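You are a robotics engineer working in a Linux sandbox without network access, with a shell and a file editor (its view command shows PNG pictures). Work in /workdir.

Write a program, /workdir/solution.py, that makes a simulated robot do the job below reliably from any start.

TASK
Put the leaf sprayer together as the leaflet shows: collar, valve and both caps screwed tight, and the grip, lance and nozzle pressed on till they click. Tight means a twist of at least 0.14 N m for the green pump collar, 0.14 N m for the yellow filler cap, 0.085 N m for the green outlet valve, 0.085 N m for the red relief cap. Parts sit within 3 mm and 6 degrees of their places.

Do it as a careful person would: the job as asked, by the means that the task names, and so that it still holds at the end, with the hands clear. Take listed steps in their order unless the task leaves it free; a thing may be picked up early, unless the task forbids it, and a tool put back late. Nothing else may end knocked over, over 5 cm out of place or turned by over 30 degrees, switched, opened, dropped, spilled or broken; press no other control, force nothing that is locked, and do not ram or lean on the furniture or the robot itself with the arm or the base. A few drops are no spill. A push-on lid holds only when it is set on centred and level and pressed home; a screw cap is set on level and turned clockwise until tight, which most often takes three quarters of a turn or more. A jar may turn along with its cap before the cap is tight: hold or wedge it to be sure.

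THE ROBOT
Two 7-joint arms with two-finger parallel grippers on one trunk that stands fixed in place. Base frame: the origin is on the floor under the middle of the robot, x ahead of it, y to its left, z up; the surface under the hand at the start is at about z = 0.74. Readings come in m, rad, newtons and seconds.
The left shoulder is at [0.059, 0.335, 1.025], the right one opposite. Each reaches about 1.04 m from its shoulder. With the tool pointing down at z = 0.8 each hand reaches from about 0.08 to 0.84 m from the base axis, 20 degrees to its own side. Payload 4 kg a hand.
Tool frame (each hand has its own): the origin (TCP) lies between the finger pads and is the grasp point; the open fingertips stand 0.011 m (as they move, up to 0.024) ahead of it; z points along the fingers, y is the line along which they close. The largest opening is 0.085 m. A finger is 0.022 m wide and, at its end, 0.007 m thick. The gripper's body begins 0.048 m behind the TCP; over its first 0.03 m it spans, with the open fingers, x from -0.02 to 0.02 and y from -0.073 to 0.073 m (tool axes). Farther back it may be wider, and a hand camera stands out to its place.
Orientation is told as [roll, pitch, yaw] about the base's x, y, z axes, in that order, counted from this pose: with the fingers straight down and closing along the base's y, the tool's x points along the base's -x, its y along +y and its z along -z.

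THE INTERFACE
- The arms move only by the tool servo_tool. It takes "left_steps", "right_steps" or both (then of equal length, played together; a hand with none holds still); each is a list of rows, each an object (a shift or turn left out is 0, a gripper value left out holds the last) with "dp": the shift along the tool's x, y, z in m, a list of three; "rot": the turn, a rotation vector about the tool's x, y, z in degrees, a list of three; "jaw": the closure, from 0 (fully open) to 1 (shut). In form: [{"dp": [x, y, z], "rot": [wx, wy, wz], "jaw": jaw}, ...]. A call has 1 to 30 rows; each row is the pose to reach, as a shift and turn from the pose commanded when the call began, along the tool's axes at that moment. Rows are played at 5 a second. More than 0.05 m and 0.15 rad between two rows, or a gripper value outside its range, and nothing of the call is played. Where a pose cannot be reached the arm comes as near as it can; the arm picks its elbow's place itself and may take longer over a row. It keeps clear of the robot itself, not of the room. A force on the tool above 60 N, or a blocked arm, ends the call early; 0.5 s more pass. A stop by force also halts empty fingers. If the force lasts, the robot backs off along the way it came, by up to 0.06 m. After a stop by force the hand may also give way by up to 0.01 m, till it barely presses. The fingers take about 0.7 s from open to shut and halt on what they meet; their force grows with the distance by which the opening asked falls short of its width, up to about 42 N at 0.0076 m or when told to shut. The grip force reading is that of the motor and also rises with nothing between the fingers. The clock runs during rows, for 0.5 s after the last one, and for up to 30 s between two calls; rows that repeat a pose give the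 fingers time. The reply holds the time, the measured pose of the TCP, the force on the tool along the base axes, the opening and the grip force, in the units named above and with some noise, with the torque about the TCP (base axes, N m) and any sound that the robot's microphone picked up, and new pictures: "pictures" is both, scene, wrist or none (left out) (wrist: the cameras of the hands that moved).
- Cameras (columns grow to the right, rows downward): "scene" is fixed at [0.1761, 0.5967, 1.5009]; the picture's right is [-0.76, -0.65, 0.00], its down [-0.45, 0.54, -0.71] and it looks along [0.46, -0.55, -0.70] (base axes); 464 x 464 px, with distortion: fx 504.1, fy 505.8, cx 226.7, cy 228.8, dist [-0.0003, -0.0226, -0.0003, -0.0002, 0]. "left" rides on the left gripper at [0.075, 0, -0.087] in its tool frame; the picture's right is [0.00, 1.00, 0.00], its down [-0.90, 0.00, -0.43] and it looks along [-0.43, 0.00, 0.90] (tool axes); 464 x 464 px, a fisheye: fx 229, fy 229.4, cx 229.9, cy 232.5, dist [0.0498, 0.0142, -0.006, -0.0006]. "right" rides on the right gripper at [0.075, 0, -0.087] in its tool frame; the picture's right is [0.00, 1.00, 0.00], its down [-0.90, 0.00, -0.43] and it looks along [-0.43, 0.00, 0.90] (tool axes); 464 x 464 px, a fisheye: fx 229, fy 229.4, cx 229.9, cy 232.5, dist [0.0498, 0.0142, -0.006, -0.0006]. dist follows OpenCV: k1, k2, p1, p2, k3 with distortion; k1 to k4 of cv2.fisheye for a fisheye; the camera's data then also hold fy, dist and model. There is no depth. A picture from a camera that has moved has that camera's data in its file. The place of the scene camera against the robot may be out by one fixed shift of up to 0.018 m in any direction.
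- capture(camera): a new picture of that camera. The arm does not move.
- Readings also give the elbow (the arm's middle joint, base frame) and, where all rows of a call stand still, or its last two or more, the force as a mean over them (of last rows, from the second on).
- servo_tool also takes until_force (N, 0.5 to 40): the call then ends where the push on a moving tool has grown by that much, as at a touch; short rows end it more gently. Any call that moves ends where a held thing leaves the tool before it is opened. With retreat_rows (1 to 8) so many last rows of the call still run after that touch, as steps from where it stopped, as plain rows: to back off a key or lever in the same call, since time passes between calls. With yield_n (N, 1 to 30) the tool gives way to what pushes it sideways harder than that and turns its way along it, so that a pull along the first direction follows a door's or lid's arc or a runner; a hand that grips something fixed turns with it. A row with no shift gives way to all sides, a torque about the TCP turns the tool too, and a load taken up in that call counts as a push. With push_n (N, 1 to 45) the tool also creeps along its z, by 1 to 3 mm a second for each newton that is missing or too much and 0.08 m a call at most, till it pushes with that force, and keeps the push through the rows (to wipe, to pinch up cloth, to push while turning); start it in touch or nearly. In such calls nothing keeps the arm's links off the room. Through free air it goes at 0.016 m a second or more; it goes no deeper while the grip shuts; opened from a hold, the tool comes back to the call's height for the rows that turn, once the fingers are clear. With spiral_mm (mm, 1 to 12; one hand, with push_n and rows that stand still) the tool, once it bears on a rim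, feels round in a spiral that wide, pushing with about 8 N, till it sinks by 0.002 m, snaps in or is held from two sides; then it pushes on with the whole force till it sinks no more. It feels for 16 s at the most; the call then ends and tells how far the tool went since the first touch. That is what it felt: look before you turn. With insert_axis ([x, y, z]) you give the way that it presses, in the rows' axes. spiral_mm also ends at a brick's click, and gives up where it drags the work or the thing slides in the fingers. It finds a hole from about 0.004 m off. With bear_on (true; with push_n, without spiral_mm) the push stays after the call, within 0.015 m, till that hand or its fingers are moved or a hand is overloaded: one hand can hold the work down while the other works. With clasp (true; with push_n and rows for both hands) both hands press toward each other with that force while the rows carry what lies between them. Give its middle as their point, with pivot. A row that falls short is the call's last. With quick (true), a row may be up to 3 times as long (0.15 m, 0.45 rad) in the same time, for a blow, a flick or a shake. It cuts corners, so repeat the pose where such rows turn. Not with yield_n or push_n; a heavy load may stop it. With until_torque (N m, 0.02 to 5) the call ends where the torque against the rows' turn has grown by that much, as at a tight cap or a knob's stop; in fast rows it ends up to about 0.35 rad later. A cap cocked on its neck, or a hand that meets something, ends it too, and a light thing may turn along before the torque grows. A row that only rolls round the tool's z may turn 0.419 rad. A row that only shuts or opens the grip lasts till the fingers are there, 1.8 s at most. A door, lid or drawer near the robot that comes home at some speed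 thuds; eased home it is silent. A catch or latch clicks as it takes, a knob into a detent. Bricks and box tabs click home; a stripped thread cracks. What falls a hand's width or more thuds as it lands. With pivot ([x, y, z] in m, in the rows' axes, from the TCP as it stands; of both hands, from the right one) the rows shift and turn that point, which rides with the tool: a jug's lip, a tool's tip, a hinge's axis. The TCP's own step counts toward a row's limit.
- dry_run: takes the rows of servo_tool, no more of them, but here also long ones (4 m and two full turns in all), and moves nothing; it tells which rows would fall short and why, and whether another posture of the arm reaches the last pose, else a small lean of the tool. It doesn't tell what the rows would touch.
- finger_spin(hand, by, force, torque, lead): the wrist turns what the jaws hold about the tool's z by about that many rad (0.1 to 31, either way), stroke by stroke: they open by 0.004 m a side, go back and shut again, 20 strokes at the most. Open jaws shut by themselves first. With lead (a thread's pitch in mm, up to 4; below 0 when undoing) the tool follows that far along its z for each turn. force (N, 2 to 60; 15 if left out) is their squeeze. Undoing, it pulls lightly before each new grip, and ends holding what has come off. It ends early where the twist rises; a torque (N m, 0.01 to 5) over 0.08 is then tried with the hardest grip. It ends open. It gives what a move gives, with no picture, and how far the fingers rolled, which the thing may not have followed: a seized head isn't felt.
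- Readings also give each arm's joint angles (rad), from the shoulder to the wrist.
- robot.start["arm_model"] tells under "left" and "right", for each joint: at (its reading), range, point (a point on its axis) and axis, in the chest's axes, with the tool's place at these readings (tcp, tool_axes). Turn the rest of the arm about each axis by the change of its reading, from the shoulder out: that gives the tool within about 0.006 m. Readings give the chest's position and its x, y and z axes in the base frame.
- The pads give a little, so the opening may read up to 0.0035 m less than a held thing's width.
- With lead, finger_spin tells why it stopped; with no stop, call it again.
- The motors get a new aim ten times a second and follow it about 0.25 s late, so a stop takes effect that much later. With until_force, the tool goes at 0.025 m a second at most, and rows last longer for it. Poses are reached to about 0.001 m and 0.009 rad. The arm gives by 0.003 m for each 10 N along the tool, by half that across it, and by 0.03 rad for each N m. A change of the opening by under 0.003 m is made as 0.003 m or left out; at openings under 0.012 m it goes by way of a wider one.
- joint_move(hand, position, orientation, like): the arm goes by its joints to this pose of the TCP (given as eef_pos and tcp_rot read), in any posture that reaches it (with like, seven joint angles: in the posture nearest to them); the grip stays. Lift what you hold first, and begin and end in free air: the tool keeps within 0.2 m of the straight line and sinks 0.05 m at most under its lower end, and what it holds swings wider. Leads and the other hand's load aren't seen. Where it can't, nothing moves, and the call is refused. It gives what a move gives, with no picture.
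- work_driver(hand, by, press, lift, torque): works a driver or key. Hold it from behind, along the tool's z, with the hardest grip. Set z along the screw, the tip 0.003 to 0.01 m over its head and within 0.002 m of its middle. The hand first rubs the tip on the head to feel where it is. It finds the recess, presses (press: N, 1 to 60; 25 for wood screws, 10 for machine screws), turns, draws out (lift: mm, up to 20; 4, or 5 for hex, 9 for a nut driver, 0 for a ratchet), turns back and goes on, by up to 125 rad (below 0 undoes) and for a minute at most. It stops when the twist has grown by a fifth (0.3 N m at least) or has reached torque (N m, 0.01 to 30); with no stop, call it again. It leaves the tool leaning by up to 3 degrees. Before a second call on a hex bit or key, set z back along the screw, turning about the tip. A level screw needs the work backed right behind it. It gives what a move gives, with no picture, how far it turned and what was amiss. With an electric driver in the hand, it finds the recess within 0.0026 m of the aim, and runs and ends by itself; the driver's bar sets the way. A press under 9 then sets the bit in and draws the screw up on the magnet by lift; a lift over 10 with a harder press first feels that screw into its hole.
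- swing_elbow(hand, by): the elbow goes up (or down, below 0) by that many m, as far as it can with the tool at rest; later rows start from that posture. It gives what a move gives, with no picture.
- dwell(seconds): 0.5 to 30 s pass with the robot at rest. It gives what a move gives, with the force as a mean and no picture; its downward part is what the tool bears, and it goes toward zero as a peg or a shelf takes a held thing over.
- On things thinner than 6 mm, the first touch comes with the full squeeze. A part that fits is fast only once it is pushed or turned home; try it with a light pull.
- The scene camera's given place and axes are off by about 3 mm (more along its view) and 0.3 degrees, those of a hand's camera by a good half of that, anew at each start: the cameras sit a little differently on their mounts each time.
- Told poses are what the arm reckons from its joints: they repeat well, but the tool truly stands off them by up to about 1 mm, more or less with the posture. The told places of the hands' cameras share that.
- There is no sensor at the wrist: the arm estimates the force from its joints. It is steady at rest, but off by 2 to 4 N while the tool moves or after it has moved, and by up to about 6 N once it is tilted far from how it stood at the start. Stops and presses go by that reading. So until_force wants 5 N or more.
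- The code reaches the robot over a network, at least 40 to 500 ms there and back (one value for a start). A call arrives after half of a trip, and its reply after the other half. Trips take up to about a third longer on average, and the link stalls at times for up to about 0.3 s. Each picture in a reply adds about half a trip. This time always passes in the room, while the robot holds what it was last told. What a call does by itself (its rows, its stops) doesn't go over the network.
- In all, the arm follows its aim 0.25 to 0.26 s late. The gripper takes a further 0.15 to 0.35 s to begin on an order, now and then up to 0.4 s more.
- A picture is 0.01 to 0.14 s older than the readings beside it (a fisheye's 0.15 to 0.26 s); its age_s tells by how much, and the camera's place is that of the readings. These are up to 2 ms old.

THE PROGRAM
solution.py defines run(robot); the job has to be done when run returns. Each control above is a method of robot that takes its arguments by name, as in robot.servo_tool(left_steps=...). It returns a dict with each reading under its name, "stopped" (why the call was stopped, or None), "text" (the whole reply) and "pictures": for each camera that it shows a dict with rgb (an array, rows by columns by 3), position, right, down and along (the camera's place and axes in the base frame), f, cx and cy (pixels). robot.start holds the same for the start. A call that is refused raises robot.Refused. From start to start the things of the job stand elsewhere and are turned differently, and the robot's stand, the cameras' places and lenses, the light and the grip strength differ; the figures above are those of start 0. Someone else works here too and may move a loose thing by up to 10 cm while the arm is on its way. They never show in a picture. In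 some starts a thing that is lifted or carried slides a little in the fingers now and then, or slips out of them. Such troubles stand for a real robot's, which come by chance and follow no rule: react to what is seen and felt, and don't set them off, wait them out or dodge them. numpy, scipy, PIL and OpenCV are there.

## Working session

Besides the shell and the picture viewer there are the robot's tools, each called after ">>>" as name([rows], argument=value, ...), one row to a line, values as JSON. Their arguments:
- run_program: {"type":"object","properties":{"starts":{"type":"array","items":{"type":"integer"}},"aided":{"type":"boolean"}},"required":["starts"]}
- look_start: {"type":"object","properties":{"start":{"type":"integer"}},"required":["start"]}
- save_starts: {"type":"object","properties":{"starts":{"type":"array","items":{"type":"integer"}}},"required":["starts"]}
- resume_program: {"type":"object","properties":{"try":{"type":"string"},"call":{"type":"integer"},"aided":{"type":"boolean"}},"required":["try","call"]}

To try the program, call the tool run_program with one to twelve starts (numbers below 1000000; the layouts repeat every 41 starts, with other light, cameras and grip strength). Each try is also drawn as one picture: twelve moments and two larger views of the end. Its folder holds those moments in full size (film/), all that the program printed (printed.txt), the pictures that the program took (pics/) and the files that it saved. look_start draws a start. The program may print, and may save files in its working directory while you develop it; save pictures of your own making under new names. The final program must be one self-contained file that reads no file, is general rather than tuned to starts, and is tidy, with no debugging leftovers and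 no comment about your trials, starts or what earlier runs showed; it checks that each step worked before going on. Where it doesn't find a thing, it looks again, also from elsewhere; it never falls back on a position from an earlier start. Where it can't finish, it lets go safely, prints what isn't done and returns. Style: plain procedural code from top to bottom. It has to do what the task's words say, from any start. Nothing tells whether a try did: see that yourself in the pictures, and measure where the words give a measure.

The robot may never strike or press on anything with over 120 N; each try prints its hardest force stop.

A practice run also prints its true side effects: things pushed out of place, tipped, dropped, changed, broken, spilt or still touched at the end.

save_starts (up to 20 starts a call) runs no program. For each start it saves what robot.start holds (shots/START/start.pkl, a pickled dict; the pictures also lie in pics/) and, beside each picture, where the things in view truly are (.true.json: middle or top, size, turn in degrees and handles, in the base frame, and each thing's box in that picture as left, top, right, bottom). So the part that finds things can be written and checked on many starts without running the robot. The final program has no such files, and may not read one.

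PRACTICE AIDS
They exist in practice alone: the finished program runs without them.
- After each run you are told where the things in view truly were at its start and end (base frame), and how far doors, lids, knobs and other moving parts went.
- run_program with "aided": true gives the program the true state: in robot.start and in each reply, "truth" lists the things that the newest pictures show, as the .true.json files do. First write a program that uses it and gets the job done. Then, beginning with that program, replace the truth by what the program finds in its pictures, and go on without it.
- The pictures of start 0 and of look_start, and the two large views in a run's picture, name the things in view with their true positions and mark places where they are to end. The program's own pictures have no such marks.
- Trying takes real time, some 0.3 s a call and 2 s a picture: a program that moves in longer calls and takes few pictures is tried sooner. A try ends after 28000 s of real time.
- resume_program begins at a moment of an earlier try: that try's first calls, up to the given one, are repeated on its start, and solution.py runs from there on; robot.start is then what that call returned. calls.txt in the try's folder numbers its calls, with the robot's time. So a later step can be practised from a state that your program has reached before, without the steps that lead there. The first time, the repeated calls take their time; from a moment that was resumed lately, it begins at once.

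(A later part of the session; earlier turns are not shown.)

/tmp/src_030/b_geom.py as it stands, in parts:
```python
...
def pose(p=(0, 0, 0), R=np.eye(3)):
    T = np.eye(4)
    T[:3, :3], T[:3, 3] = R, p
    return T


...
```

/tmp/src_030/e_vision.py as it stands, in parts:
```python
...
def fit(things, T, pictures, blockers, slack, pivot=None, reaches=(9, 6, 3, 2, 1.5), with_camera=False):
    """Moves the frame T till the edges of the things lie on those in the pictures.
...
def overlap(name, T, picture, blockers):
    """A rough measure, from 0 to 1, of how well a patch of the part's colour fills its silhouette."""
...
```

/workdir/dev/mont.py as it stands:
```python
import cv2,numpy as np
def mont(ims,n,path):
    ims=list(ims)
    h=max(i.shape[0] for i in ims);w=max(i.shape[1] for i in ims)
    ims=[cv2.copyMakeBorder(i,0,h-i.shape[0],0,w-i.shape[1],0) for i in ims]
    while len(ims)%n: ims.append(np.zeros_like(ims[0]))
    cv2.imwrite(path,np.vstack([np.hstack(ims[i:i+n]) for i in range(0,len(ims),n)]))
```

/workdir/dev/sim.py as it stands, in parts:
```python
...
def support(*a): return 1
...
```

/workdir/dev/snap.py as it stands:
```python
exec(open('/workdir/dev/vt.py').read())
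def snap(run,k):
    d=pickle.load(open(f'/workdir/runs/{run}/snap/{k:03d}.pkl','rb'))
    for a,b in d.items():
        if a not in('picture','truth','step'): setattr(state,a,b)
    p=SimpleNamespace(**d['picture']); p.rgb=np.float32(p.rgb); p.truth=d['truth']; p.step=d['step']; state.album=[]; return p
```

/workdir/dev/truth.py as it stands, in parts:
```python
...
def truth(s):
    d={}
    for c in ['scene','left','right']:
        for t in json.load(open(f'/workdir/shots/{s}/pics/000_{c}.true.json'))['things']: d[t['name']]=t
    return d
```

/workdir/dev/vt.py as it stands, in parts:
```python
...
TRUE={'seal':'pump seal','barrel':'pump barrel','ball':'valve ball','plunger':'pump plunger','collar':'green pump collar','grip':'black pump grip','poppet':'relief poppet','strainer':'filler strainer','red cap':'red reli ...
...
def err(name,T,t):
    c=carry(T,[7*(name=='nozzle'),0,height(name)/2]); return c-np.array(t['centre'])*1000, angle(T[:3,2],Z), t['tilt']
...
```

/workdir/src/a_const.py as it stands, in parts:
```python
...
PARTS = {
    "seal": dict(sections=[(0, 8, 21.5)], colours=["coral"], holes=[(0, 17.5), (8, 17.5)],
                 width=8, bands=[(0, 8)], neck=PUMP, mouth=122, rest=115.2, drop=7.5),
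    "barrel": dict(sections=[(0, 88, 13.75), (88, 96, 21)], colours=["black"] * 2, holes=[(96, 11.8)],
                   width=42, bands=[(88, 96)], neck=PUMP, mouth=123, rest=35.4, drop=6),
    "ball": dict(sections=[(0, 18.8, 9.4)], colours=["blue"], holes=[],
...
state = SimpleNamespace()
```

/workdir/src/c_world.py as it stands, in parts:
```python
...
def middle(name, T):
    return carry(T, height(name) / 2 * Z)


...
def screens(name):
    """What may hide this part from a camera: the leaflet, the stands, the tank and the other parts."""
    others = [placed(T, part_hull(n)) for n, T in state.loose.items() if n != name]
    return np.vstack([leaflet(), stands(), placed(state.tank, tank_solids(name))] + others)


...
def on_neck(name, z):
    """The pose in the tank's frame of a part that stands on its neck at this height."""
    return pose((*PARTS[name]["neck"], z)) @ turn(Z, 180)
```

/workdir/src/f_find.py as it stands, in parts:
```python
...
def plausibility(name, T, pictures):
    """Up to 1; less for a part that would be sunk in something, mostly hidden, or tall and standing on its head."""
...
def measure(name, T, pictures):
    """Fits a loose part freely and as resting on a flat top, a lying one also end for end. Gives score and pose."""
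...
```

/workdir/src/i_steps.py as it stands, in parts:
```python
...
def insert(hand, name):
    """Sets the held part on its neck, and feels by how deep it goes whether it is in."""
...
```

View /tmp/m.png

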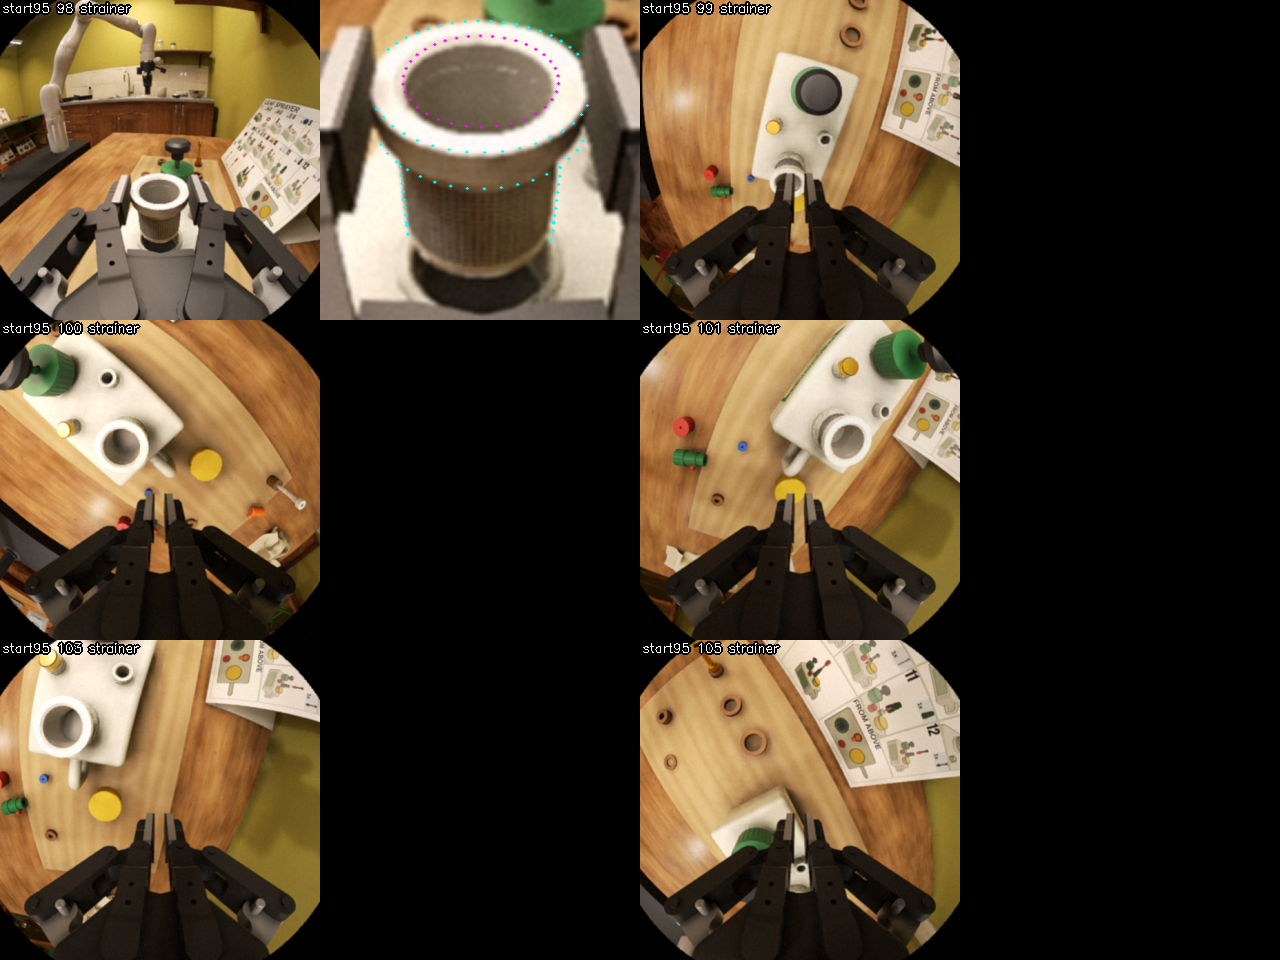

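```bash
cd /workdir; export OMP_NUM_THREADS=1 OPENBLAS_NUM_THREADS=1; cat > /tmp/t1.py <<'E'
import sys; sys.path.insert(0,'/workdir/dev')
exec(open('/workdir/dev/snap.py').read())
run='031_start95'
for ks in ([100],[100,101],[101,103],[99,100]):
    P=[snap(run,k) for k in ks]; name='strainer'; state.loose.pop(name,None)
    t=[p.truth[TRUE[name]] for p in P if TRUE[name] in p.truth][-1]
    part=PARTS[name]
    for z in np.arange(part['rest']+6,part['mouth']+1,8):
        T=state.tank@on_neck(name,z)
        ov=np.mean([overlap(name,T,p,screens(name)) for p in P])
        s,U=measure(name,T,P)
        F=fit({name:np.eye(4)},T,P,screens(name),[8,8,4,10,10,20],pose(middle(name,T)))
        print(ks,z,'ov %.2f'%ov,'score %.2f'%s,err(name,U,t),'free %.2f'%support({name:np.eye(4)},F,P,screens(name)),err(name,F,t),plausibility(name,F,P))
E
python /tmp/t1.py
```

```text
[100] 76.4 ov 0.06 score 0.40 (array([ 0.98, -3.  ,  3.6 ]), np.float64(0.0038876211506682448), 4) free 0.52 (array([-2.14, -0.83, -6.68]), np.float64(5.263789062338139), 4) 0.6
[100] 84.4 ov 0.02 score 0.40 (array([ 0.96, -2.94,  3.6 ]), np.float64(0.0038508605449897814), 4) free 0.53 (array([-1.79, -0.68, -6.24]), np.float64(5.205503686839149), 4) 0.6
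[100] 92.4 ov 0.00 score 0.39 (array([ 0.93, -2.83,  3.6 ]), np.float64(0.003669046427411379), 4) free 0.48 (array([-3.41, -3.97,  0.59]), np.float64(9.184763626003663), 4) 0.6
[100] 100.4 ov 0.11 score 0.40 (array([ 0.97, -2.98,  3.6 ]), np.float64(0.003834106478098744), 4) free 0.47 (array([-2.35, -3.08,  2.86]), np.float64(7.6268748106197455), 4) 1.0
[100] 108.4 ov 0.07 score 0.44 (array([-3.8 , -6.04,  6.7 ]), np.float64(14.550360147987341), 4) free 0.47 (array([-2.39, -2.85,  3.74]), np.float64(8.08280441871469), 4) 1.0
[100, 101] 76.4 ov 0.02 score 0.30 (array([ 0.13, -2.86,  3.58]), np.float64(0.00036245079558590456), 4) free 0.51 (array([ 1.74, -0.66, -2.11]), np.float64(4.849942168118046), 4) 0.6
[100, 101] 84.4 ov 0.01 score 0.30 (array([ 0.11, -2.85,  3.58]), np.float64(0.0004925149255959916), 4) free 0.51 (array([ 1.75, -0.64, -2.12]), np.float64(4.934776535960159), 4) 0.6
[100, 101] 92.4 ov 0.10 score 0.29 (array([-0.16, -2.98,  3.58]), np.float64(0.0008711671336540374), 4) free 0.46 (array([-0.32, -2.  , -1.58]), np.float64(2.6277287703933365), 4) 0.6
[100, 101] 100.4 ov 0.08 score 0.29 (array([-0.15, -2.98,  3.58]), np.float64(0.0008086543580780268), 4) free 0.44 (array([-0.84, -2.11, -1.09]), np.float64(3.2719560448771086), 4) 0.6
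[100, 101] 108.4 ov 0.05 score 0.29 (array([-0.13, -2.96,  3.58]), np.float64(0.0006932305536919358), 4) free 0.44 (array([-0.97, -2.21, -1.07]), np.float64(3.3904145217618895), 4) 0.6
[101, 103] 76.4 ov 0.00 score 0.27 (array([-0.19, -2.59,  3.58]), np.float64(0.0014256240660624703), 4) free 0.55 (array([ 1.64, -0.99, -2.39]), np.float64(4.327156963245012), 4) 0.6
[101, 103] 84.4 ov 0.01 score 0.27 (array([-0.19, -2.59,  3.58]), np.float64(0.0014256240660624703), 4) free 0.54 (array([ 1.66, -1.08, -2.36]), np.float64(4.132878447918643), 4) 0.6
[101, 103] 92.4 ov 0.13 score 0.27 (array([-0.19, -2.59,  3.58]), np.float64(0.0014256240660624703), 4) free 0.54 (array([ 1.6 , -0.85, -2.35]), np.float64(4.644754324112177), 4) 0.6
[101, 103] 100.4 ov 0.08 score 0.27 (array([-0.19, -2.59,  3.58]), np.float64(0.0014256240660624703), 4) free 0.52 (array([ 0.92, -1.32, -2.19]), np.float64(2.74214036984531), 4) 0.6
[101, 103] 108.4 ov 0.08 score 0.27 (array([-0.19, -2.59,  3.58]), np.float64(0.0014256240660624703), 4) free 0.51 (array([ 0.86, -1.23, -2.17]), np.float64(2.8471978893134864), 4) 0.6
[99, 100] 76.4 ov 0.03 score 0.36 (array([ 0.91, -2.44,  3.6 ]), np.float64(0.0028892740899325877), 4) free 0.52 (array([-0.24, -0.31, -4.37]), np.float64(5.508748584988266), 4) 0.6
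[99, 100] 84.4 ov 0.05 score 0.36 (array([ 0.91, -2.44,  3.6 ]), np.float64(0.0028892740899325877), 4) free 0.53 (array([-0.16, -0.36, -4.27]), np.float64(5.383415394740745), 4) 0.6
[99, 100] 92.4 ov 0.13 score 0.36 (array([ 0.89, -2.64,  3.6 ]), np.float64(0.003401804498471467), 4) free 0.52 (array([-3.39, -3.94, -1.11]), np.float64(8.611042477043995), 4) 0.6
[99, 100] 100.4 ov 0.08 score 0.36 (array([ 0.89, -2.64,  3.6 ]), np.float64(0.0034746904992430804), 4) free 0.52 (array([-3.63, -3.96, -0.69]), np.float64(9.253612973533489), 4) 0.6
[99, 100] 108.4 ov 0.09 score 0.37 (array([ 0.86, -2.66,  3.6 ]), np.float64(0.0036079226747236528), 4) free 0.51 (array([-3.63, -3.54, -0.39]), np.float64(9.19773263718168), 4) 0.6
```

```bash
cd /workdir; cat src/[a-z]_*.py > solution.py; cp solution.py /tmp/solution_032.py; rm -rf /tmp/src_032; cp -r src /tmp/src_032; awk 'length>120' solution.py | wc -l; wc -l solution.py; grep -n "print(\|open(\|truth\|pickle" solution.py; python -m pyflakes solution.py 2>&1 | head; python -c "import solution"; md5sum solution.py
```

```text
0
2072 solution.py
452:        print("Trouble:", trouble)
2072:    print("Not done: " + ", ".join(to_do()) if to_do() else "The sprayer is put together.")
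python3.13: No module named pyflakes
14d258494d8edafb514997c612857d36  solution.py
```

>>> run_program(starts=[113,114,115,116,117,118,119,120,121,122,123,124])

```text
start 113: the program ran to its end; ended at 944 s after 462 calls; force stops 0; side effects: none; picture: runs/032_start113/film.png
truly, at the start (base frame, m): pump seal middle [0.455, -0.108, 0.751], turned -171.0 degrees; pump barrel middle [0.697, 0.04, 0.797], turned -67.0 degrees; valve ball middle [0.47, 0.256, 0.758], turned -143.0 degrees; pump plunger middle [0.67, 0.16, 0.803], turned -90.0 degrees; filler strainer middle [0.728, -0.214, 0.775], turned -155.0 degrees; dip tube middle [0.71, -0.45, 0.802], turned -90.0 degrees; nozzle filter middle [0.356, -0.319, 0.749], turned 132.0 degrees; relief poppet middle [0.527, 0.27, 0.763], turned -46.0 degrees; green pump collar middle [0.674, 0.34, 0.757], turned 32.0 degrees; black pump grip middle [0.729, -0.038, 0.763], turned 128.0 degrees; yellow filler cap middle [0.602, -0.434, 0.762], turned -3.0 degrees; green outlet valve middle [0.471, -0.309, 0.762], turned -78.0 degrees; brass lance middle [0.68, 0.24, 0.793], turned -90.0 degrees; orange nozzle middle [0.638, -0.311, 0.759], turned 39.0 degrees; red relief cap middle [0.527, -0.324, 0.763], turned -100.0 degrees; sprayer tank middle [0.61, -0.125, 0.81], turned -90.0 degrees
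truly, at the end (base frame, m): nozzle filter middle [0.642, -0.105, 0.983], turned -180.0 degrees; green pump collar middle [0.619, -0.041, 0.87], turned 7.0 degrees; black pump grip middle [0.617, -0.041, 0.918], turned 116.0 degrees; yellow filler cap middle [0.595, -0.156, 0.863], turned 15.0 degrees; green outlet valve middle [0.641, -0.103, 0.878], turned -149.0 degrees; brass lance middle [0.642, -0.105, 0.94], turned -61.0 degrees; orange nozzle middle [0.635, -0.103, 0.991], turned -102.0 degrees; red relief cap middle [0.572, -0.09, 0.863], turned -53.0 degrees; muslin middle [0.546, -0.694, 0.757], its own corners [[0.653, -0.63, 0.741], [0.612, -0.735, 0.741], [0.573, -0.835, 0.761], [0.399, -0.622, 0.741]], 38% lying open
The sprayer is put together.

start 114: the program ran to its end; ended at 917 s after 493 calls; force stops 0; side effects: none; picture: runs/032_start114/film.png
truly, at the start (base frame, m): pump seal middle [0.456, -0.059, 0.744], turned -92.0 degrees; pump barrel middle [0.786, 0.061, 0.797], turned -22.0 degrees; valve ball middle [0.513, 0.236, 0.758], turned 8.0 degrees; pump plunger middle [0.72, 0.16, 0.803], turned -90.0 degrees; filler strainer middle [0.771, -0.171, 0.775], turned 52.0 degrees; dip tube middle [0.76, -0.45, 0.802], turned -90.0 degrees; nozzle filter middle [0.46, -0.228, 0.749], turned -23.0 degrees; relief poppet middle [0.586, 0.271, 0.763], turned 48.0 degrees; green pump collar middle [0.709, 0.32, 0.762], turned -54.0 degrees; black pump grip middle [0.657, 0.242, 0.763], turned 117.0 degrees; yellow filler cap middle [0.659, -0.544, 0.754], turned -122.0 degrees; green outlet valve middle [0.568, -0.274, 0.762], turned -93.0 degrees; brass lance middle [0.73, 0.24, 0.793], turned -90.0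 degrees; orange nozzle middle [0.613, -0.413, 0.759], turned -7.0 degrees; red relief cap middle [0.499, -0.54, 0.754], turned -47.0 degrees; sprayer tank middle [0.66, -0.125, 0.81], turned -90.0 degrees
truly, at the end (base frame, m): nozzle filter middle [0.689, -0.118, 0.983], turned -72.0 degrees; green pump collar middle [0.671, -0.052, 0.87], turned -148.0 degrees; black pump grip middle [0.672, -0.052, 0.918], turned 106.0 degrees; yellow filler cap middle [0.637, -0.165, 0.863], turned -112.0 degrees; green outlet valve middle [0.687, -0.116, 0.878], turned -134.0 degrees; brass lance middle [0.689, -0.118, 0.94], turned -142.0 degrees; orange nozzle middle [0.682, -0.116, 0.991], turned -104.0 degrees; red relief cap middle [0.62, -0.097, 0.863], turned -19.0 degrees; muslin middle [0.596, -0.694, 0.757], its own corners [[0.703, -0.63, 0.741], [0.662, -0.735, 0.741], [0.623, -0.835, 0.761], [0.449, -0.622, 0.741]], 38% lying open
Trouble: the left hand was stopped on its way
The sprayer is put together.

start 115: the program ran to its end; ended at 953 s after 466 calls; force stops 0; side effects: none; picture: runs/032_start115/film.png
truly, at the start (base frame, m): pump seal middle [0.558, -0.195, 0.753], turned 62.0 degrees; pump barrel middle [0.685, 0.291, 0.788], turned 129.0 degrees; valve ball middle [0.551, 0.126, 0.758], turned -171.0 degrees; pump plunger middle [0.72, 0.11, 0.803], turned -90.0 degrees; filler strainer middle [0.833, -0.407, 0.766], turned -92.0 degrees; dip tube middle [0.76, -0.5, 0.802], turned -90.0 degrees; nozzle filter middle [0.569, -0.508, 0.758], turned 95.0 degrees; relief poppet middle [0.576, 0.224, 0.763], turned -1.0 degrees; green pump collar middle [0.635, 0.1, 0.765], turned -90.0 degrees; black pump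 grip middle [0.778, 0.191, 0.763], turned -120.0 degrees; yellow filler cap middle [0.671, -0.596, 0.754], turned -127.0 degrees; green outlet valve middle [0.454, -0.289, 0.753], turned -171.0 degrees; brass lance middle [0.73, 0.19, 0.793], turned -90.0 degrees; orange nozzle middle [0.643, -0.435, 0.759], turned 96.0 degrees; red relief cap middle [0.571, -0.593, 0.755], turned -18.0 degrees; sprayer tank middle [0.66, -0.175, 0.81], turned -90.0 degrees
truly, at the end (base frame, m): green pump collar middle [0.665, -0.091, 0.87], turned -108.0 degrees; black pump grip middle [0.666, -0.092, 0.918], turned 174.0 degrees; yellow filler cap middle [0.629, -0.203, 0.863], turned -112.0 degrees; green outlet valve middle [0.679, -0.156, 0.878], turned -111.0 degrees; orange nozzle middle [0.675, -0.155, 0.991], turned -108.0 degrees; red relief cap middle [0.613, -0.135, 0.863], turned 121.0 degrees; muslin middle [0.596, -0.742, 0.756], its own corners [[0.703, -0.679, 0.741], [0.662, -0.785, 0.741], [0.624, -0.885, 0.761], [0.435, -0.667, 0.742]], 40% lying open
Trouble: the red cap lies otherwise than it seemed
The sprayer is put together.

start 116: the program ran to its end; ended at 950 s after 479 calls; force stops 0; side effects: none; picture: runs/032_start116/film.png
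truly, at the start (base frame, m): pump seal middle [0.447, 0.069, 0.75], turned -122.0 degrees; pump barrel middle [0.679, 0.406, 0.758], turned 56.0 degrees; valve ball middle [0.497, 0.313, 0.758], turned -165.0 degrees; pump plunger middle [0.67, 0.21, 0.803], turned -90.0 degrees; filler strainer middle [0.832, -0.142, 0.766], turned 133.0 degrees; dip tube middle [0.71, -0.4, 0.802], turned -90.0 degrees; nozzle filter middle [0.437, -0.319, 0.749], turned -44.0 degrees; relief poppet middle [0.417, 0.206, 0.754], turned -119.0 degrees; green pump collar middle [0.632, 0.372, 0.761], turned -54.0 degrees; black pump grip middle [0.571, 0.251, 0.763], turned 52.0 degrees; yellow filler cap middle [0.625, -0.498, 0.754], turned 109.0 degrees; green outlet valve middle [0.479, -0.365, 0.762], turned -139.0 degrees; brass lance middle [0.68, 0.29, 0.793], turned -90.0 degrees; orange nozzle middle [0.567, -0.318, 0.759], turned -84.0 degrees; red relief cap middle [0.509, -0.233, 0.763], turned 98.0 degrees; sprayer tank middle [0.61, -0.075, 0.81], turned -90.0 degrees
truly, at the end (base frame, m): green pump collar middle [0.614, 0.004, 0.87], turned -123.0 degrees; black pump grip middle [0.613, 0.004, 0.918], turned -30.0 degrees; yellow filler cap middle [0.573, -0.107, 0.863], turned 156.0 degrees; green outlet valve middle [0.628, -0.061, 0.878], turned 164.0 degrees; brass lance middle [0.627, -0.063, 0.94], turned -48.0 degrees; orange nozzle middle [0.621, -0.061, 0.991], turned -111.0 degrees; red relief cap middle [0.56, -0.038, 0.863], turned 134.0 degrees; muslin middle [0.547, -0.643, 0.757], its own corners [[0.653, -0.579, 0.741], [0.612, -0.685, 0.741], [0.574, -0.785, 0.761], [0.4, -0.572, 0.741]], 38% lying open
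The sprayer is put together.

start 117: the program ran to its end; ended at 1037 s after 523 calls; force stops 0; side effects: none; picture: runs/032_start117/film.png
truly, at the start (base frame, m): pump seal middle [0.553, -0.062, 0.753], turned -77.0 degrees; pump barrel middle [0.778, 0.069, 0.797], turned -50.0 degrees; valve ball middle [0.538, 0.198, 0.758], turned -165.0 degrees; pump plunger middle [0.72, 0.16, 0.803], turned -90.0 degrees; filler strainer middle [0.867, -0.389, 0.762], turned -60.0 degrees; dip tube middle [0.76, -0.45, 0.802], turned -90.0 degrees; nozzle filter middle [0.514, -0.269, 0.758], turned -109.0 degrees; relief poppet middle [0.571, 0.272, 0.763], turned 134.0 degrees; green pump collar middle [0.664, 0.221, 0.765], turned -107.0 degrees; black pump grip middle [0.748, 0.321, 0.755], turned 40.0 degrees; yellow filler cap middle [0.687, -0.415, 0.762], turned 127.0 degrees; green outlet valve middle [0.56, -0.209, 0.762], turned 7.0 degrees; brass lance middle [0.73, 0.24, 0.793], turned -90.0 degrees; orange nozzle middle [0.66, -0.285, 0.759], turned 158.0 degrees; red relief cap middle [0.397, -0.299, 0.754], turned 102.0 degrees; sprayer tank middle [0.66, -0.125, 0.81], turned -90.0 degrees
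truly, at the end (base frame, m): green pump collar middle [0.675, -0.036, 0.87], turned 179.0 degrees; black pump grip middle [0.676, -0.036, 0.918], turned 16.0 degrees; yellow filler cap middle [0.647, -0.151, 0.863], turned 134.0 degrees; green outlet valve middle [0.694, -0.1, 0.878], turned -111.0 degrees; brass lance middle [0.696, -0.101, 0.94], turned -68.0 degrees; orange nozzle middle [0.689, -0.099, 0.991], turned -103.0 degrees; red relief cap middle [0.626, -0.084, 0.863], turned 166.0 degrees; muslin middle [0.597, -0.693, 0.757], its own corners [[0.703, -0.629, 0.741], [0.662, -0.735, 0.741], [0.624, -0.835, 0.761], [0.45, -0.622, 0.741]], 38% lying open
Trouble: the poppet is not where it was
The sprayer is put together.

start 118: the program ran to its end; ended at 1210 s after 519 calls; force stops 0; side effects: none; picture: runs/032_start118/film.png
truly, at the start (base frame, m): pump seal middle [0.541, 0.14, 0.753], turned 146.0 degrees; pump barrel middle [0.762, 0.231, 0.797], turned 99.0 degrees; valve ball middle [0.579, 0.324, 0.758], turned 166.0 degrees; pump plunger middle [0.72, 0.31, 0.803], turned -90.0 degrees; filler strainer middle [0.782, -0.071, 0.775], turned -108.0 degrees; dip tube middle [0.76, -0.3, 0.802], turned -90.0 degrees; nozzle filter middle [0.54, -0.342, 0.758], turned 168.0 degrees; relief poppet middle [0.525, 0.302, 0.763], turned 62.0 degrees; green pump collar middle [0.672, 0.192, 0.765], turned -86.0 degrees; black pump grip middle [0.761, 0.114, 0.763], turned -39.0 degrees; yellow filler cap middle [0.678, -0.282, 0.762], turned -116.0 degrees; green outlet valve middle [0.49, -0.316, 0.753], turned -26.0 degrees; brass lance middle [0.73, 0.39, 0.793], turned -90.0 degrees; orange nozzle middle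 [0.613, -0.373, 0.75], turned -90.0 degrees; red relief cap middle [0.565, -0.11, 0.763], turned 75.0 degrees; sprayer tank middle [0.66, 0.025, 0.81], turned -90.0 degrees
truly, at the end (base frame, m): green pump collar middle [0.683, 0.105, 0.87], turned -114.0 degrees; black pump grip middle [0.682, 0.106, 0.918], turned -38.0 degrees; yellow filler cap middle [0.651, -0.008, 0.863], turned -87.0 degrees; green outlet valve middle [0.7, 0.041, 0.878], turned -114.0 degrees; brass lance middle [0.702, 0.04, 0.94], turned -129.0 degrees; orange nozzle middle [0.695, 0.041, 0.991], turned -106.0 degrees; red relief cap middle [0.633, 0.059, 0.863], turned 53.0 degrees; muslin middle [0.596, -0.544, 0.757], its own corners [[0.703, -0.48, 0.741], [0.662, -0.585, 0.741], [0.623, -0.685, 0.761], [0.449, -0.472, 0.741]], 38% lying open
Trouble: the fingers missed the poppet
The sprayer is put together.

start 119: the program ran to its end; ended at 1051 s after 508 calls; force stops 0; side effects: none; picture: runs/032_start119/film.png
truly, at the start (base frame, m): pump seal middle [0.589, 0.041, 0.753], turned 5.0 degrees; pump barrel middle [0.628, 0.326, 0.788], turned 8.0 degrees; valve ball middle [0.528, 0.246, 0.758], turned 27.0 degrees; pump plunger middle [0.72, 0.16, 0.803], turned -90.0 degrees; filler strainer middle [0.775, -0.11, 0.775], turned 176.0 degrees; dip tube middle [0.76, -0.45, 0.802], turned -90.0 degrees; nozzle filter middle [0.552, -0.212, 0.758], turned -148.0 degrees; relief poppet middle [0.526, 0.195, 0.763], turned 15.0 degrees; green pump collar middle [0.741, 0.333, 0.757], turned 71.0 degrees; black pump grip middle [0.678, 0.223, 0.763], turned 131.0 degrees; yellow filler cap middle [0.657, -0.468, 0.762], turned -27.0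 degrees; green outlet valve middle [0.544, -0.441, 0.762], turned -54.0 degrees; brass lance middle [0.73, 0.24, 0.793], turned -90.0 degrees; orange nozzle middle [0.61, -0.345, 0.759], turned -89.0 degrees; red relief cap middle [0.436, -0.349, 0.754], turned -176.0 degrees; sprayer tank middle [0.66, -0.125, 0.81], turned -90.0 degrees
truly, at the end (base frame, m): green pump collar middle [0.679, -0.044, 0.87], turned -32.0 degrees; black pump grip middle [0.68, -0.044, 0.918], turned 127.0 degrees; yellow filler cap middle [0.634, -0.154, 0.863], turned -45.0 degrees; green outlet valve middle [0.689, -0.109, 0.878], turned -137.0 degrees; brass lance middle [0.69, -0.111, 0.94], turned -96.0 degrees; orange nozzle middle [0.684, -0.109, 0.991], turned -112.0 degrees; red relief cap middle [0.624, -0.084, 0.863], turned -119.0 degrees; muslin middle [0.596, -0.694, 0.757], its own corners [[0.703, -0.63, 0.741], [0.662, -0.735, 0.741], [0.623, -0.835, 0.761], [0.449, -0.622, 0.741]], 38% lying open
The sprayer is put together.

start 120: the program ran to its end; ended at 964 s after 527 calls; force stops 0; side effects: none; picture: runs/032_start120/film.png
truly, at the start (base frame, m): pump seal middle [0.551, 0.092, 0.753], turned -107.0 degrees; pump barrel middle [0.674, 0.359, 0.797], turned -159.0 degrees; valve ball middle [0.55, 0.353, 0.758], turned -52.0 degrees; pump plunger middle [0.72, 0.26, 0.803], turned -90.0 degrees; filler strainer middle [0.709, -0.271, 0.775], turned -15.0 degrees; dip tube middle [0.76, -0.35, 0.802], turned -90.0 degrees; nozzle filter middle [0.512, -0.321, 0.758], turned -54.0 degrees; relief poppet middle [0.493, 0.3, 0.754], turned -79.0 degrees; green pump collar middle [0.635, 0.25, 0.765], turned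 -90.0 degrees; black pump grip middle [0.792, 0.059, 0.763], turned -3.0 degrees; yellow filler cap middle [0.676, -0.378, 0.762], turned 113.0 degrees; green outlet valve middle [0.463, -0.187, 0.753], turned -38.0 degrees; brass lance middle [0.73, 0.34, 0.793], turned -90.0 degrees; orange nozzle middle [0.607, -0.236, 0.759], turned -145.0 degrees; red relief cap middle [0.593, -0.323, 0.763], turned -156.0 degrees; sprayer tank middle [0.66, -0.025, 0.81], turned -90.0 degrees
truly, at the end (base frame, m): pump plunger middle [0.684, 0.052, 0.861], turned -138.0 degrees; green pump collar middle [0.683, 0.053, 0.87], turned -109.0 degrees; black pump grip middle [0.685, 0.052, 0.918], turned -8.0 degrees; yellow filler cap middle [0.644, -0.059, 0.863], turned 149.0 degrees; green outlet valve middle [0.696, -0.014, 0.878], turned -104.0 degrees; brass lance middle [0.698, -0.014, 0.94], turned -103.0 degrees; orange nozzle middle [0.691, -0.012, 0.991], turned -109.0 degrees; red relief cap middle [0.63, 0.01, 0.863], turned -117.0 degrees; muslin middle [0.597, -0.593, 0.757], its own corners [[0.703, -0.529, 0.741], [0.662, -0.635, 0.741], [0.624, -0.735, 0.761], [0.45, -0.522, 0.741]], 38% lying open
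Trouble: the grip lies otherwise than it seemed
The sprayer is put together.

start 121: the program ran to its end; ended at 919 s after 507 calls; force stops 0; side effects: none; picture: runs/032_start121/film.png
truly, at the start (base frame, m): pump seal middle [0.422, -0.134, 0.744], turned -51.0 degrees; pump barrel middle [0.631, 0.157, 0.797], turned 71.0 degrees; valve ball middle [0.556, 0.319, 0.749], turned -63.0 degrees; pump plunger middle [0.72, 0.16, 0.803], turned -90.0 degrees; filler strainer middle [0.862, -0.471, 0.763], turned -85.0 degrees; dip tube middle [0.76, -0.45, 0.802], turned -90.0 degrees; nozzle filter middle [0.598, -0.3, 0.758], turned -164.0 degrees; relief poppet middle [0.522, 0.271, 0.763], turned -58.0 degrees; green pump collar middle [0.635, 0.319, 0.762], turned -163.0 degrees; black pump grip middle [0.787, 0.29, 0.763], turned -16.0 degrees; yellow filler cap middle [0.68, -0.4, 0.762], turned -90.0 degrees; green outlet valve middle [0.487, -0.439, 0.756], turned 119.0 degrees; brass lance middle [0.73, 0.24, 0.793], turned -90.0 degrees; orange nozzle middle [0.651, -0.297, 0.759], turned -142.0 degrees; red relief cap middle [0.513, -0.544, 0.754], turned 141.0 degrees; sprayer tank middle [0.66, -0.125, 0.81], turned -90.0 degrees
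truly, at the end (base frame, m): green pump collar middle [0.673, -0.037, 0.87], turned 85.0 degrees; black pump grip middle [0.674, -0.038, 0.918], turned -83.0 degrees; yellow filler cap middle [0.627, -0.146, 0.863], turned -85.0 degrees; green outlet valve middle [0.682, -0.103, 0.878], turned -134.0 degrees; orange nozzle middle [0.677, -0.102, 0.991], turned -114.0 degrees; red relief cap middle [0.617, -0.077, 0.863], turned 149.0 degrees; muslin middle [0.596, -0.694, 0.757], its own corners [[0.703, -0.63, 0.741], [0.662, -0.735, 0.741], [0.623, -0.835, 0.761], [0.449, -0.622, 0.741]], 38% lying open
The sprayer is put together.

start 122: the program ran to its end; ended at 936 s after 493 calls; force stops 0; side effects: none; picture: runs/032_start122/film.png
truly, at the start (base frame, m): pump seal middle [0.445, 0.065, 0.744], turned -63.0 degrees; pump barrel middle [0.781, 0.35, 0.797], turned -106.0 degrees; valve ball middle [0.489, 0.31, 0.749], turned 135.0 degrees; pump plunger middle [0.72, 0.26, 0.803], turned -90.0 degrees; filler strainer middle [0.835, -0.145, 0.766], turned 130.0 degrees; dip tube middle [0.76, -0.35, 0.802], turned -90.0 degrees; nozzle filter middle [0.561, -0.323, 0.758], turned -21.0 degrees; relief poppet middle [0.538, 0.242, 0.763], turned 163.0 degrees; green pump collar middle [0.629, 0.293, 0.765], turned -168.0 degrees; black pump grip middle [0.776, 0.267, 0.763], turned -24.0 degrees; yellow filler cap middle [0.664, -0.272, 0.762], turned 160.0 degrees; green outlet valve middle [0.493, -0.309, 0.755], turned -147.0 degrees; brass lance middle [0.73, 0.34, 0.793], turned -90.0 degrees; orange nozzle middle [0.628, -0.21, 0.766], turned -90.0 degrees; red relief cap middle [0.603, -0.385, 0.763], turned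 164.0 degrees; sprayer tank middle [0.66, -0.025, 0.81], turned -90.0 degrees
truly, at the end (base frame, m): pump plunger middle [0.669, 0.052, 0.861], turned 61.0 degrees; green pump collar middle [0.669, 0.052, 0.87], turned 161.0 degrees; black pump grip middle [0.669, 0.051, 0.918], turned -121.0 degrees; yellow filler cap middle [0.626, -0.058, 0.863], turned 176.0 degrees; green outlet valve middle [0.679, -0.015, 0.878], turned -75.0 degrees; brass lance middle [0.681, -0.015, 0.94], turned -134.0 degrees; orange nozzle middle [0.675, -0.012, 0.99], turned -111.0 degrees; red relief cap middle [0.614, 0.011, 0.863], turned -170.0 degrees; muslin middle [0.597, -0.593, 0.757], its own corners [[0.703, -0.529, 0.741], [0.662, -0.635, 0.741], [0.624, -0.735, 0.761], [0.45, -0.522, 0.741]], 38% lying open
Trouble: the poppet is not where it was
The sprayer is put together.

start 123: the program ran to its end; ended at 900 s after 482 calls; force stops 0; side effects: none; picture: runs/032_start123/film.png
truly, at the start (base frame, m): pump seal middle [0.49, -0.128, 0.749], turned 109.0 degrees; pump barrel middle [0.731, 0.334, 0.788], turned -91.0 degrees; valve ball middle [0.469, 0.151, 0.749], turned -95.0 degrees; pump plunger middle [0.72, 0.16, 0.803], turned -90.0 degrees; filler strainer middle [0.796, -0.208, 0.775], turned 156.0 degrees; dip tube middle [0.76, -0.45, 0.802], turned -90.0 degrees; nozzle filter middle [0.49, -0.265, 0.749], turned 100.0 degrees; relief poppet middle [0.511, 0.323, 0.754], turned -24.0 degrees; green pump collar middle [0.661, 0.086, 0.765], turned 0.0 degrees; black pump grip middle [0.642, 0.317, 0.756], turned -136.0 degrees; yellow filler cap middle [0.68, -0.4, 0.762], turned -90.0 degrees; green outlet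 valve middle [0.484, -0.424, 0.753], turned -3.0 degrees; brass lance middle [0.73, 0.24, 0.793], turned -90.0 degrees; orange nozzle middle [0.628, -0.31, 0.766], turned -90.0 degrees; red relief cap middle [0.571, -0.481, 0.763], turned -118.0 degrees; sprayer tank middle [0.66, -0.125, 0.81], turned -90.0 degrees
truly, at the end (base frame, m): nozzle filter middle [0.697, -0.11, 0.983], turned 65.0 degrees; green pump collar middle [0.684, -0.042, 0.87], turned -55.0 degrees; black pump grip middle [0.685, -0.041, 0.918], turned 103.0 degrees; yellow filler cap middle [0.642, -0.153, 0.863], turned -77.0 degrees; green outlet valve middle [0.695, -0.108, 0.878], turned -114.0 degrees; brass lance middle [0.697, -0.109, 0.94], turned -75.0 degrees; orange nozzle middle [0.69, -0.107, 0.99], turned -110.0 degrees; red relief cap middle [0.63, -0.084, 0.863], turned -66.0 degrees; muslin middle [0.597, -0.693, 0.757], its own corners [[0.703, -0.629, 0.741], [0.662, -0.735, 0.741], [0.624, -0.835, 0.761], [0.45, -0.622, 0.741]], 38% lying open
Trouble: the seal is not where it was
Trouble: the grip lies otherwise than it seemed
The sprayer is put together.

start 124: the program ran to its end; ended at 980 s after 487 calls; force stops 0; side effects: none; picture: runs/032_start124/film.png
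truly, at the start (base frame, m): pump seal middle [0.457, 0.084, 0.752], turned -143.0 degrees; pump barrel middle [0.738, 0.15, 0.797], turned -102.0 degrees; valve ball middle [0.439, 0.203, 0.749], turned -43.0 degrees; pump plunger middle [0.67, 0.21, 0.803], turned -90.0 degrees; filler strainer middle [0.854, -0.116, 0.766], turned -158.0 degrees; dip tube middle [0.71, -0.4, 0.802], turned -90.0 degrees; nozzle filter middle [0.492, -0.298, 0.758], turned 61.0 degrees; relief poppet middle [0.496, 0.218, 0.763], turned -113.0 degrees; green pump collar middle [0.609, 0.222, 0.765], turned -143.0 degrees; black pump grip middle [0.712, 0.062, 0.763], turned -51.0 degrees; yellow filler cap middle [0.63, -0.385, 0.762], turned 139.0 degrees; green outlet valve middle [0.51, -0.206, 0.762], turned -13.0 degrees; brass lance middle [0.68, 0.29, 0.793], turned -90.0 degrees; orange nozzle middle [0.626, -0.307, 0.759], turned 171.0 degrees; red relief cap middle [0.426, -0.4, 0.754], turned 96.0 degrees; sprayer tank middle [0.61, -0.075, 0.81], turned -90.0 degrees
truly, at the end (base frame, m): green pump collar middle [0.646, 0.003, 0.87], turned 148.0 degrees; black pump grip middle [0.645, 0.002, 0.918], turned -73.0 degrees; yellow filler cap middle [0.604, -0.108, 0.863], turned 179.0 degrees; green outlet valve middle [0.658, -0.062, 0.878], turned -157.0 degrees; brass lance middle [0.659, -0.064, 0.94], turned -118.0 degrees; orange nozzle middle [0.652, -0.062, 0.991], turned -111.0 degrees; red relief cap middle [0.592, -0.039, 0.863], turned -140.0 degrees; muslin middle [0.547, -0.643, 0.757], its own corners [[0.653, -0.579, 0.741], [0.612, -0.685, 0.741], [0.574, -0.785, 0.761], [0.4, -0.572, 0.741]], 38% lying open
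The sprayer is put together.
```

```bash
cd /workdir; export OMP_NUM_THREADS=1 OPENBLAS_NUM_THREADS=1; cat dev/ends.py; python dev/ends.py '032_*'; for d in runs/032_*; do echo $d $(grep -ci "thud" $d/calls.txt) $(grep -ci "click" $d/calls.txt) $(grep -ci crack $d/calls.txt); done; ls runs/032_start114; head -5 runs/032_start114/calls.txt | cut -c1-300
```

```text
import sys,glob,json,cv2,numpy as np
sys.path.insert(0,'/workdir/dev')
from mont import mont
ims=[]
for d in sorted(glob.glob('/workdir/runs/'+sys.argv[1])):
    f=sorted(glob.glob(d+'/film/*.png'))[-1]; im=cv2.imread(f); c=json.load(open(d+'/pics/000_scene.json'))
    R=np.array([c['right'],c['down'],c['along']]); p=R@(np.array([.61,.05,.9])-c['position']); u,v=c['cx']+c['f']*p[0]/p[2],c['cy']+c['f']*p[1]/p[2]
    s=im.shape[0]/464; h=75*s*.95/p[2]*c['f']/504; k=460/(2*h)
    o=cv2.warpAffine(im,np.array([[k,0,230-k*(u*s+(im.shape[1]-im.shape[0])/2)],[0,k,230-k*v*s]]),(460,460),flags=cv2.INTER_CUBIC)
    cv2.putText(o,d.split('/')[-1],(3,16),0,.6,(255,255,255),1); ims.append(o)
mont(ims,4,'/tmp/m.png')
runs/032_start113 0 0 0
runs/032_start114 0 0 0
runs/032_start115 0 0 0
runs/032_start116 0 0 0
runs/032_start117 0 0 0
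runs/032_start118 0 0 0
runs/032_start119 0 0 0
runs/032_start120 0 0 0
runs/032_start121 0 0 0
runs/032_start122 0 0 0
runs/032_start123 0 0 0
runs/032_start124 0 0 0
calls.txt
film
film.png
pics
printed.txt
solution.py
1 4.3 s servo_tool
2 7.3 s servo_tool
3 7.4 s capture
4 11.0 s servo_tool
5 11.1 s capture
```

View /tmp/m.png

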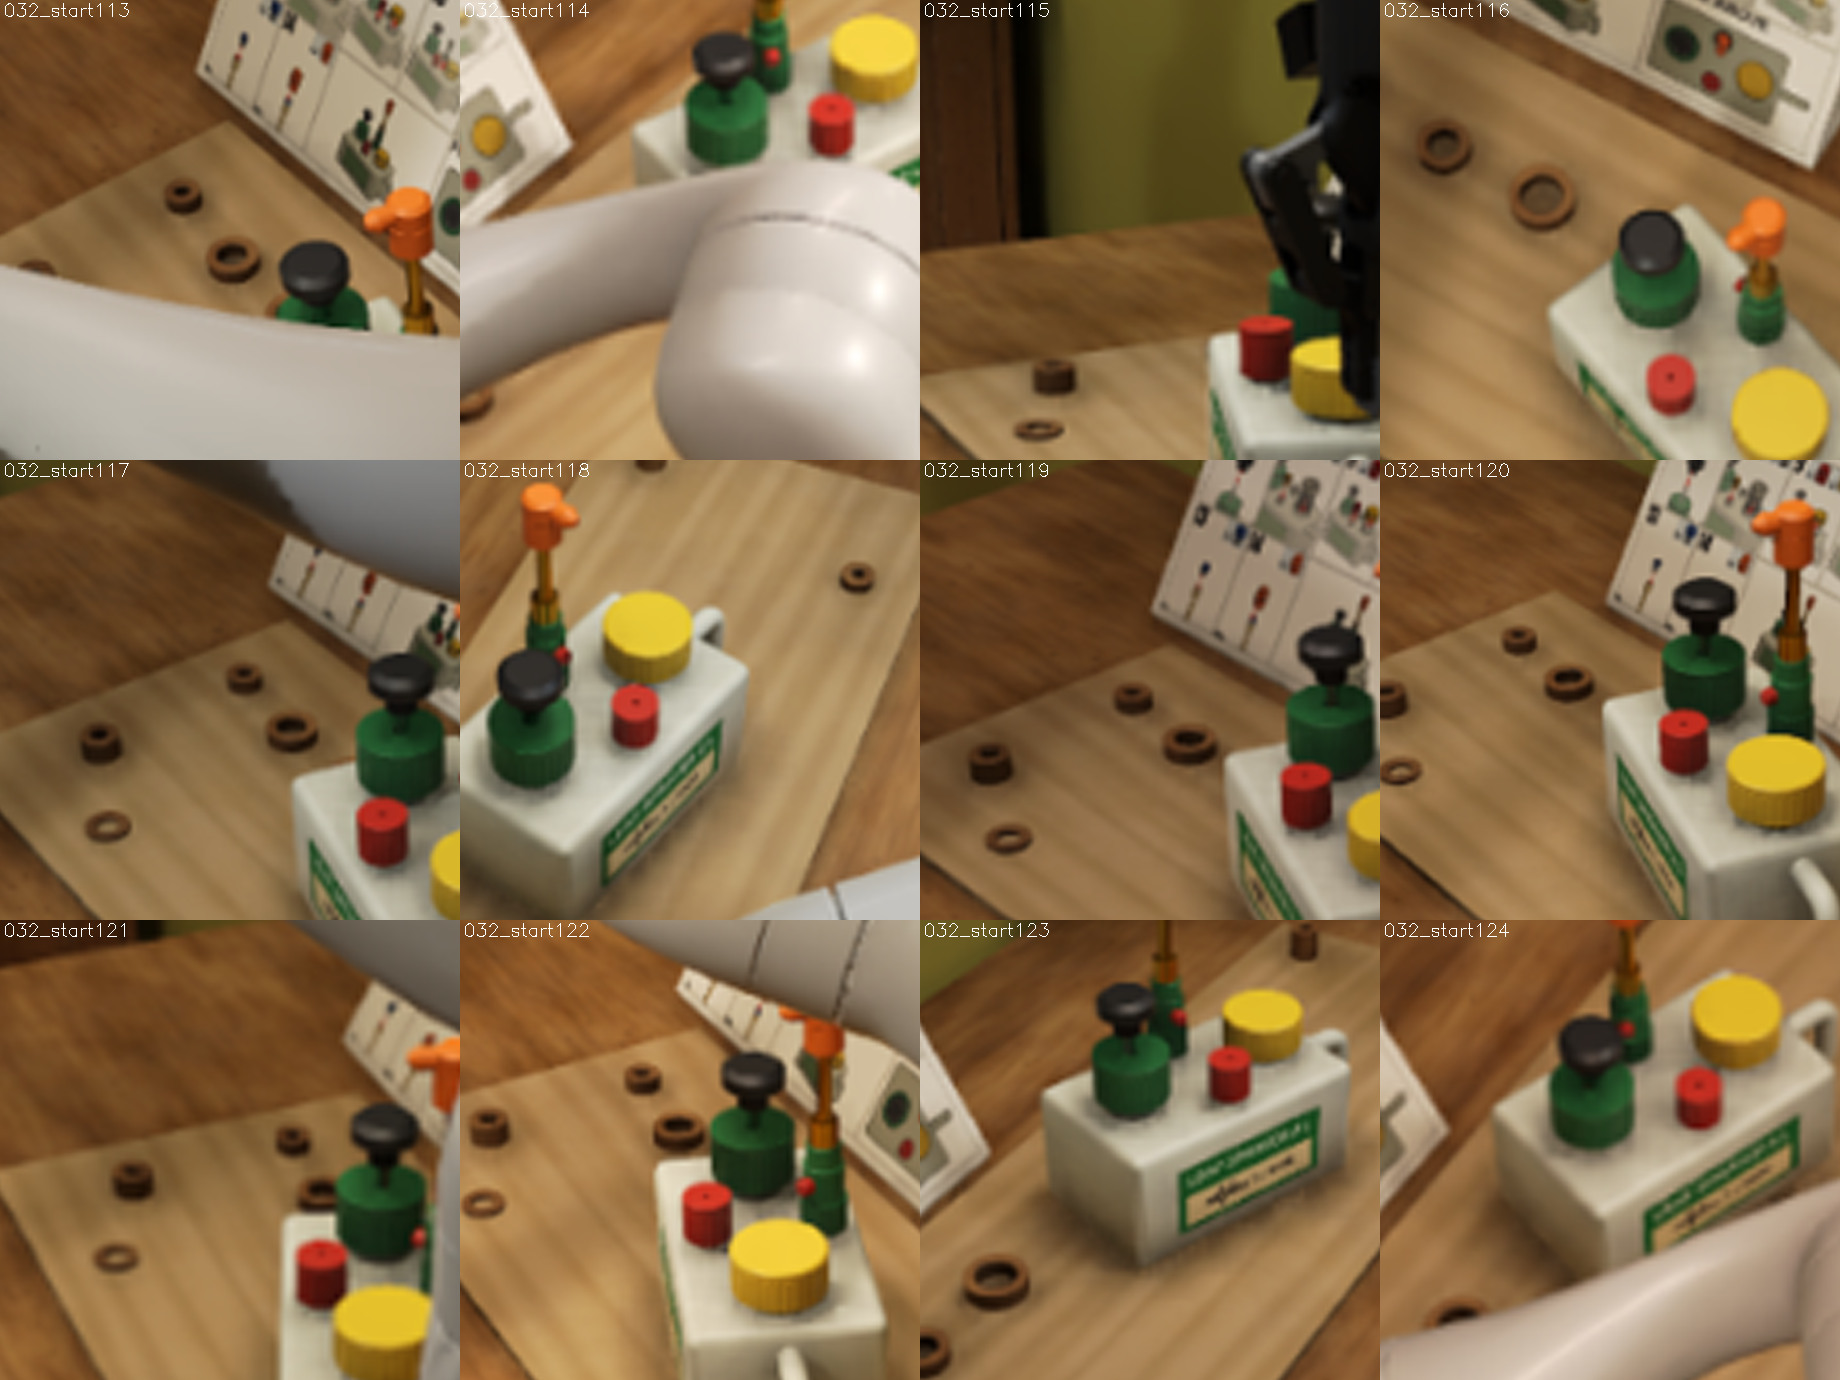

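```bash
cd /workdir; cat dev/win.py; cat runs/032_start114/printed.txt; cat runs/032_start118/printed.txt; grep -v "servo_tool$\|capture$" runs/032_start114/calls.txt | cut -c1-200 | head -40; echo; grep -v "servo_tool$\|capture$" runs/032_start118/calls.txt | cut -c1-200 | head -40; ls runs/032_start118/pics | wc -l; ls runs/032_start114/pics | wc -l
```

```text
import sys,glob,os,json
from PIL import Image,ImageDraw
def listing(run):
    d='/workdir/runs/'+run
    caps=[l.split() for l in open(d+'/calls.txt') if 'capture' in l]
    pics=sorted([f for f in glob.glob(d+'/pics/*.png') if not os.path.basename(f).startswith('000')],key=lambda f:int(os.path.basename(f).split('_')[0]))
    return [(int(c[0]),float(c[1]),f) for c,f in zip(caps,pics)]
if __name__=='__main__':
    sel=[]
    for a in sys.argv[1:]:
        run,t0,t1=a.split(':'); sel+=[(run,)+x for x in listing(run) if float(t0)<=x[1]<=float(t1)]
    n=5 if len(sel)>12 else 4; s=380 if n==5 else 464
    im=Image.new('RGB',(s*n,s*((len(sel)+n-1)//n)))
    for i,(run,c,t,f) in enumerate(sel):
        p=Image.open(f).resize((s,s)); ImageDraw.Draw(p).text((2,2),'%s #%d %.0fs %s'%(run[4:],c,t,os.path.basename(f)[:-4]),fill=(255,255,0)); im.paste(p,(s*(i%n),s*(i//n)))
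    im.save('/tmp/m.png'); print(len(sel))
Trouble: the left hand was stopped on its way
The sprayer is put together.
Trouble: the fingers missed the poppet
The sprayer is put together.
81 184.0 s swing_elbow
190 393.3 s joint_move

294
286
```

```bash
cd /workdir; python dev/win.py 032_start114:60:330; cp /tmp/m.png /tmp/m1.png; awk '{t=$2; if (t-p>14) print "gap", $0, t-p; p=t}' runs/032_start118/calls.txt; python dev/win.py 032_start118:450:800
```

```text
36
gap 33 100.0 s servo_tool 33.8
gap 153 396.1 s servo_tool 33.6
42
```

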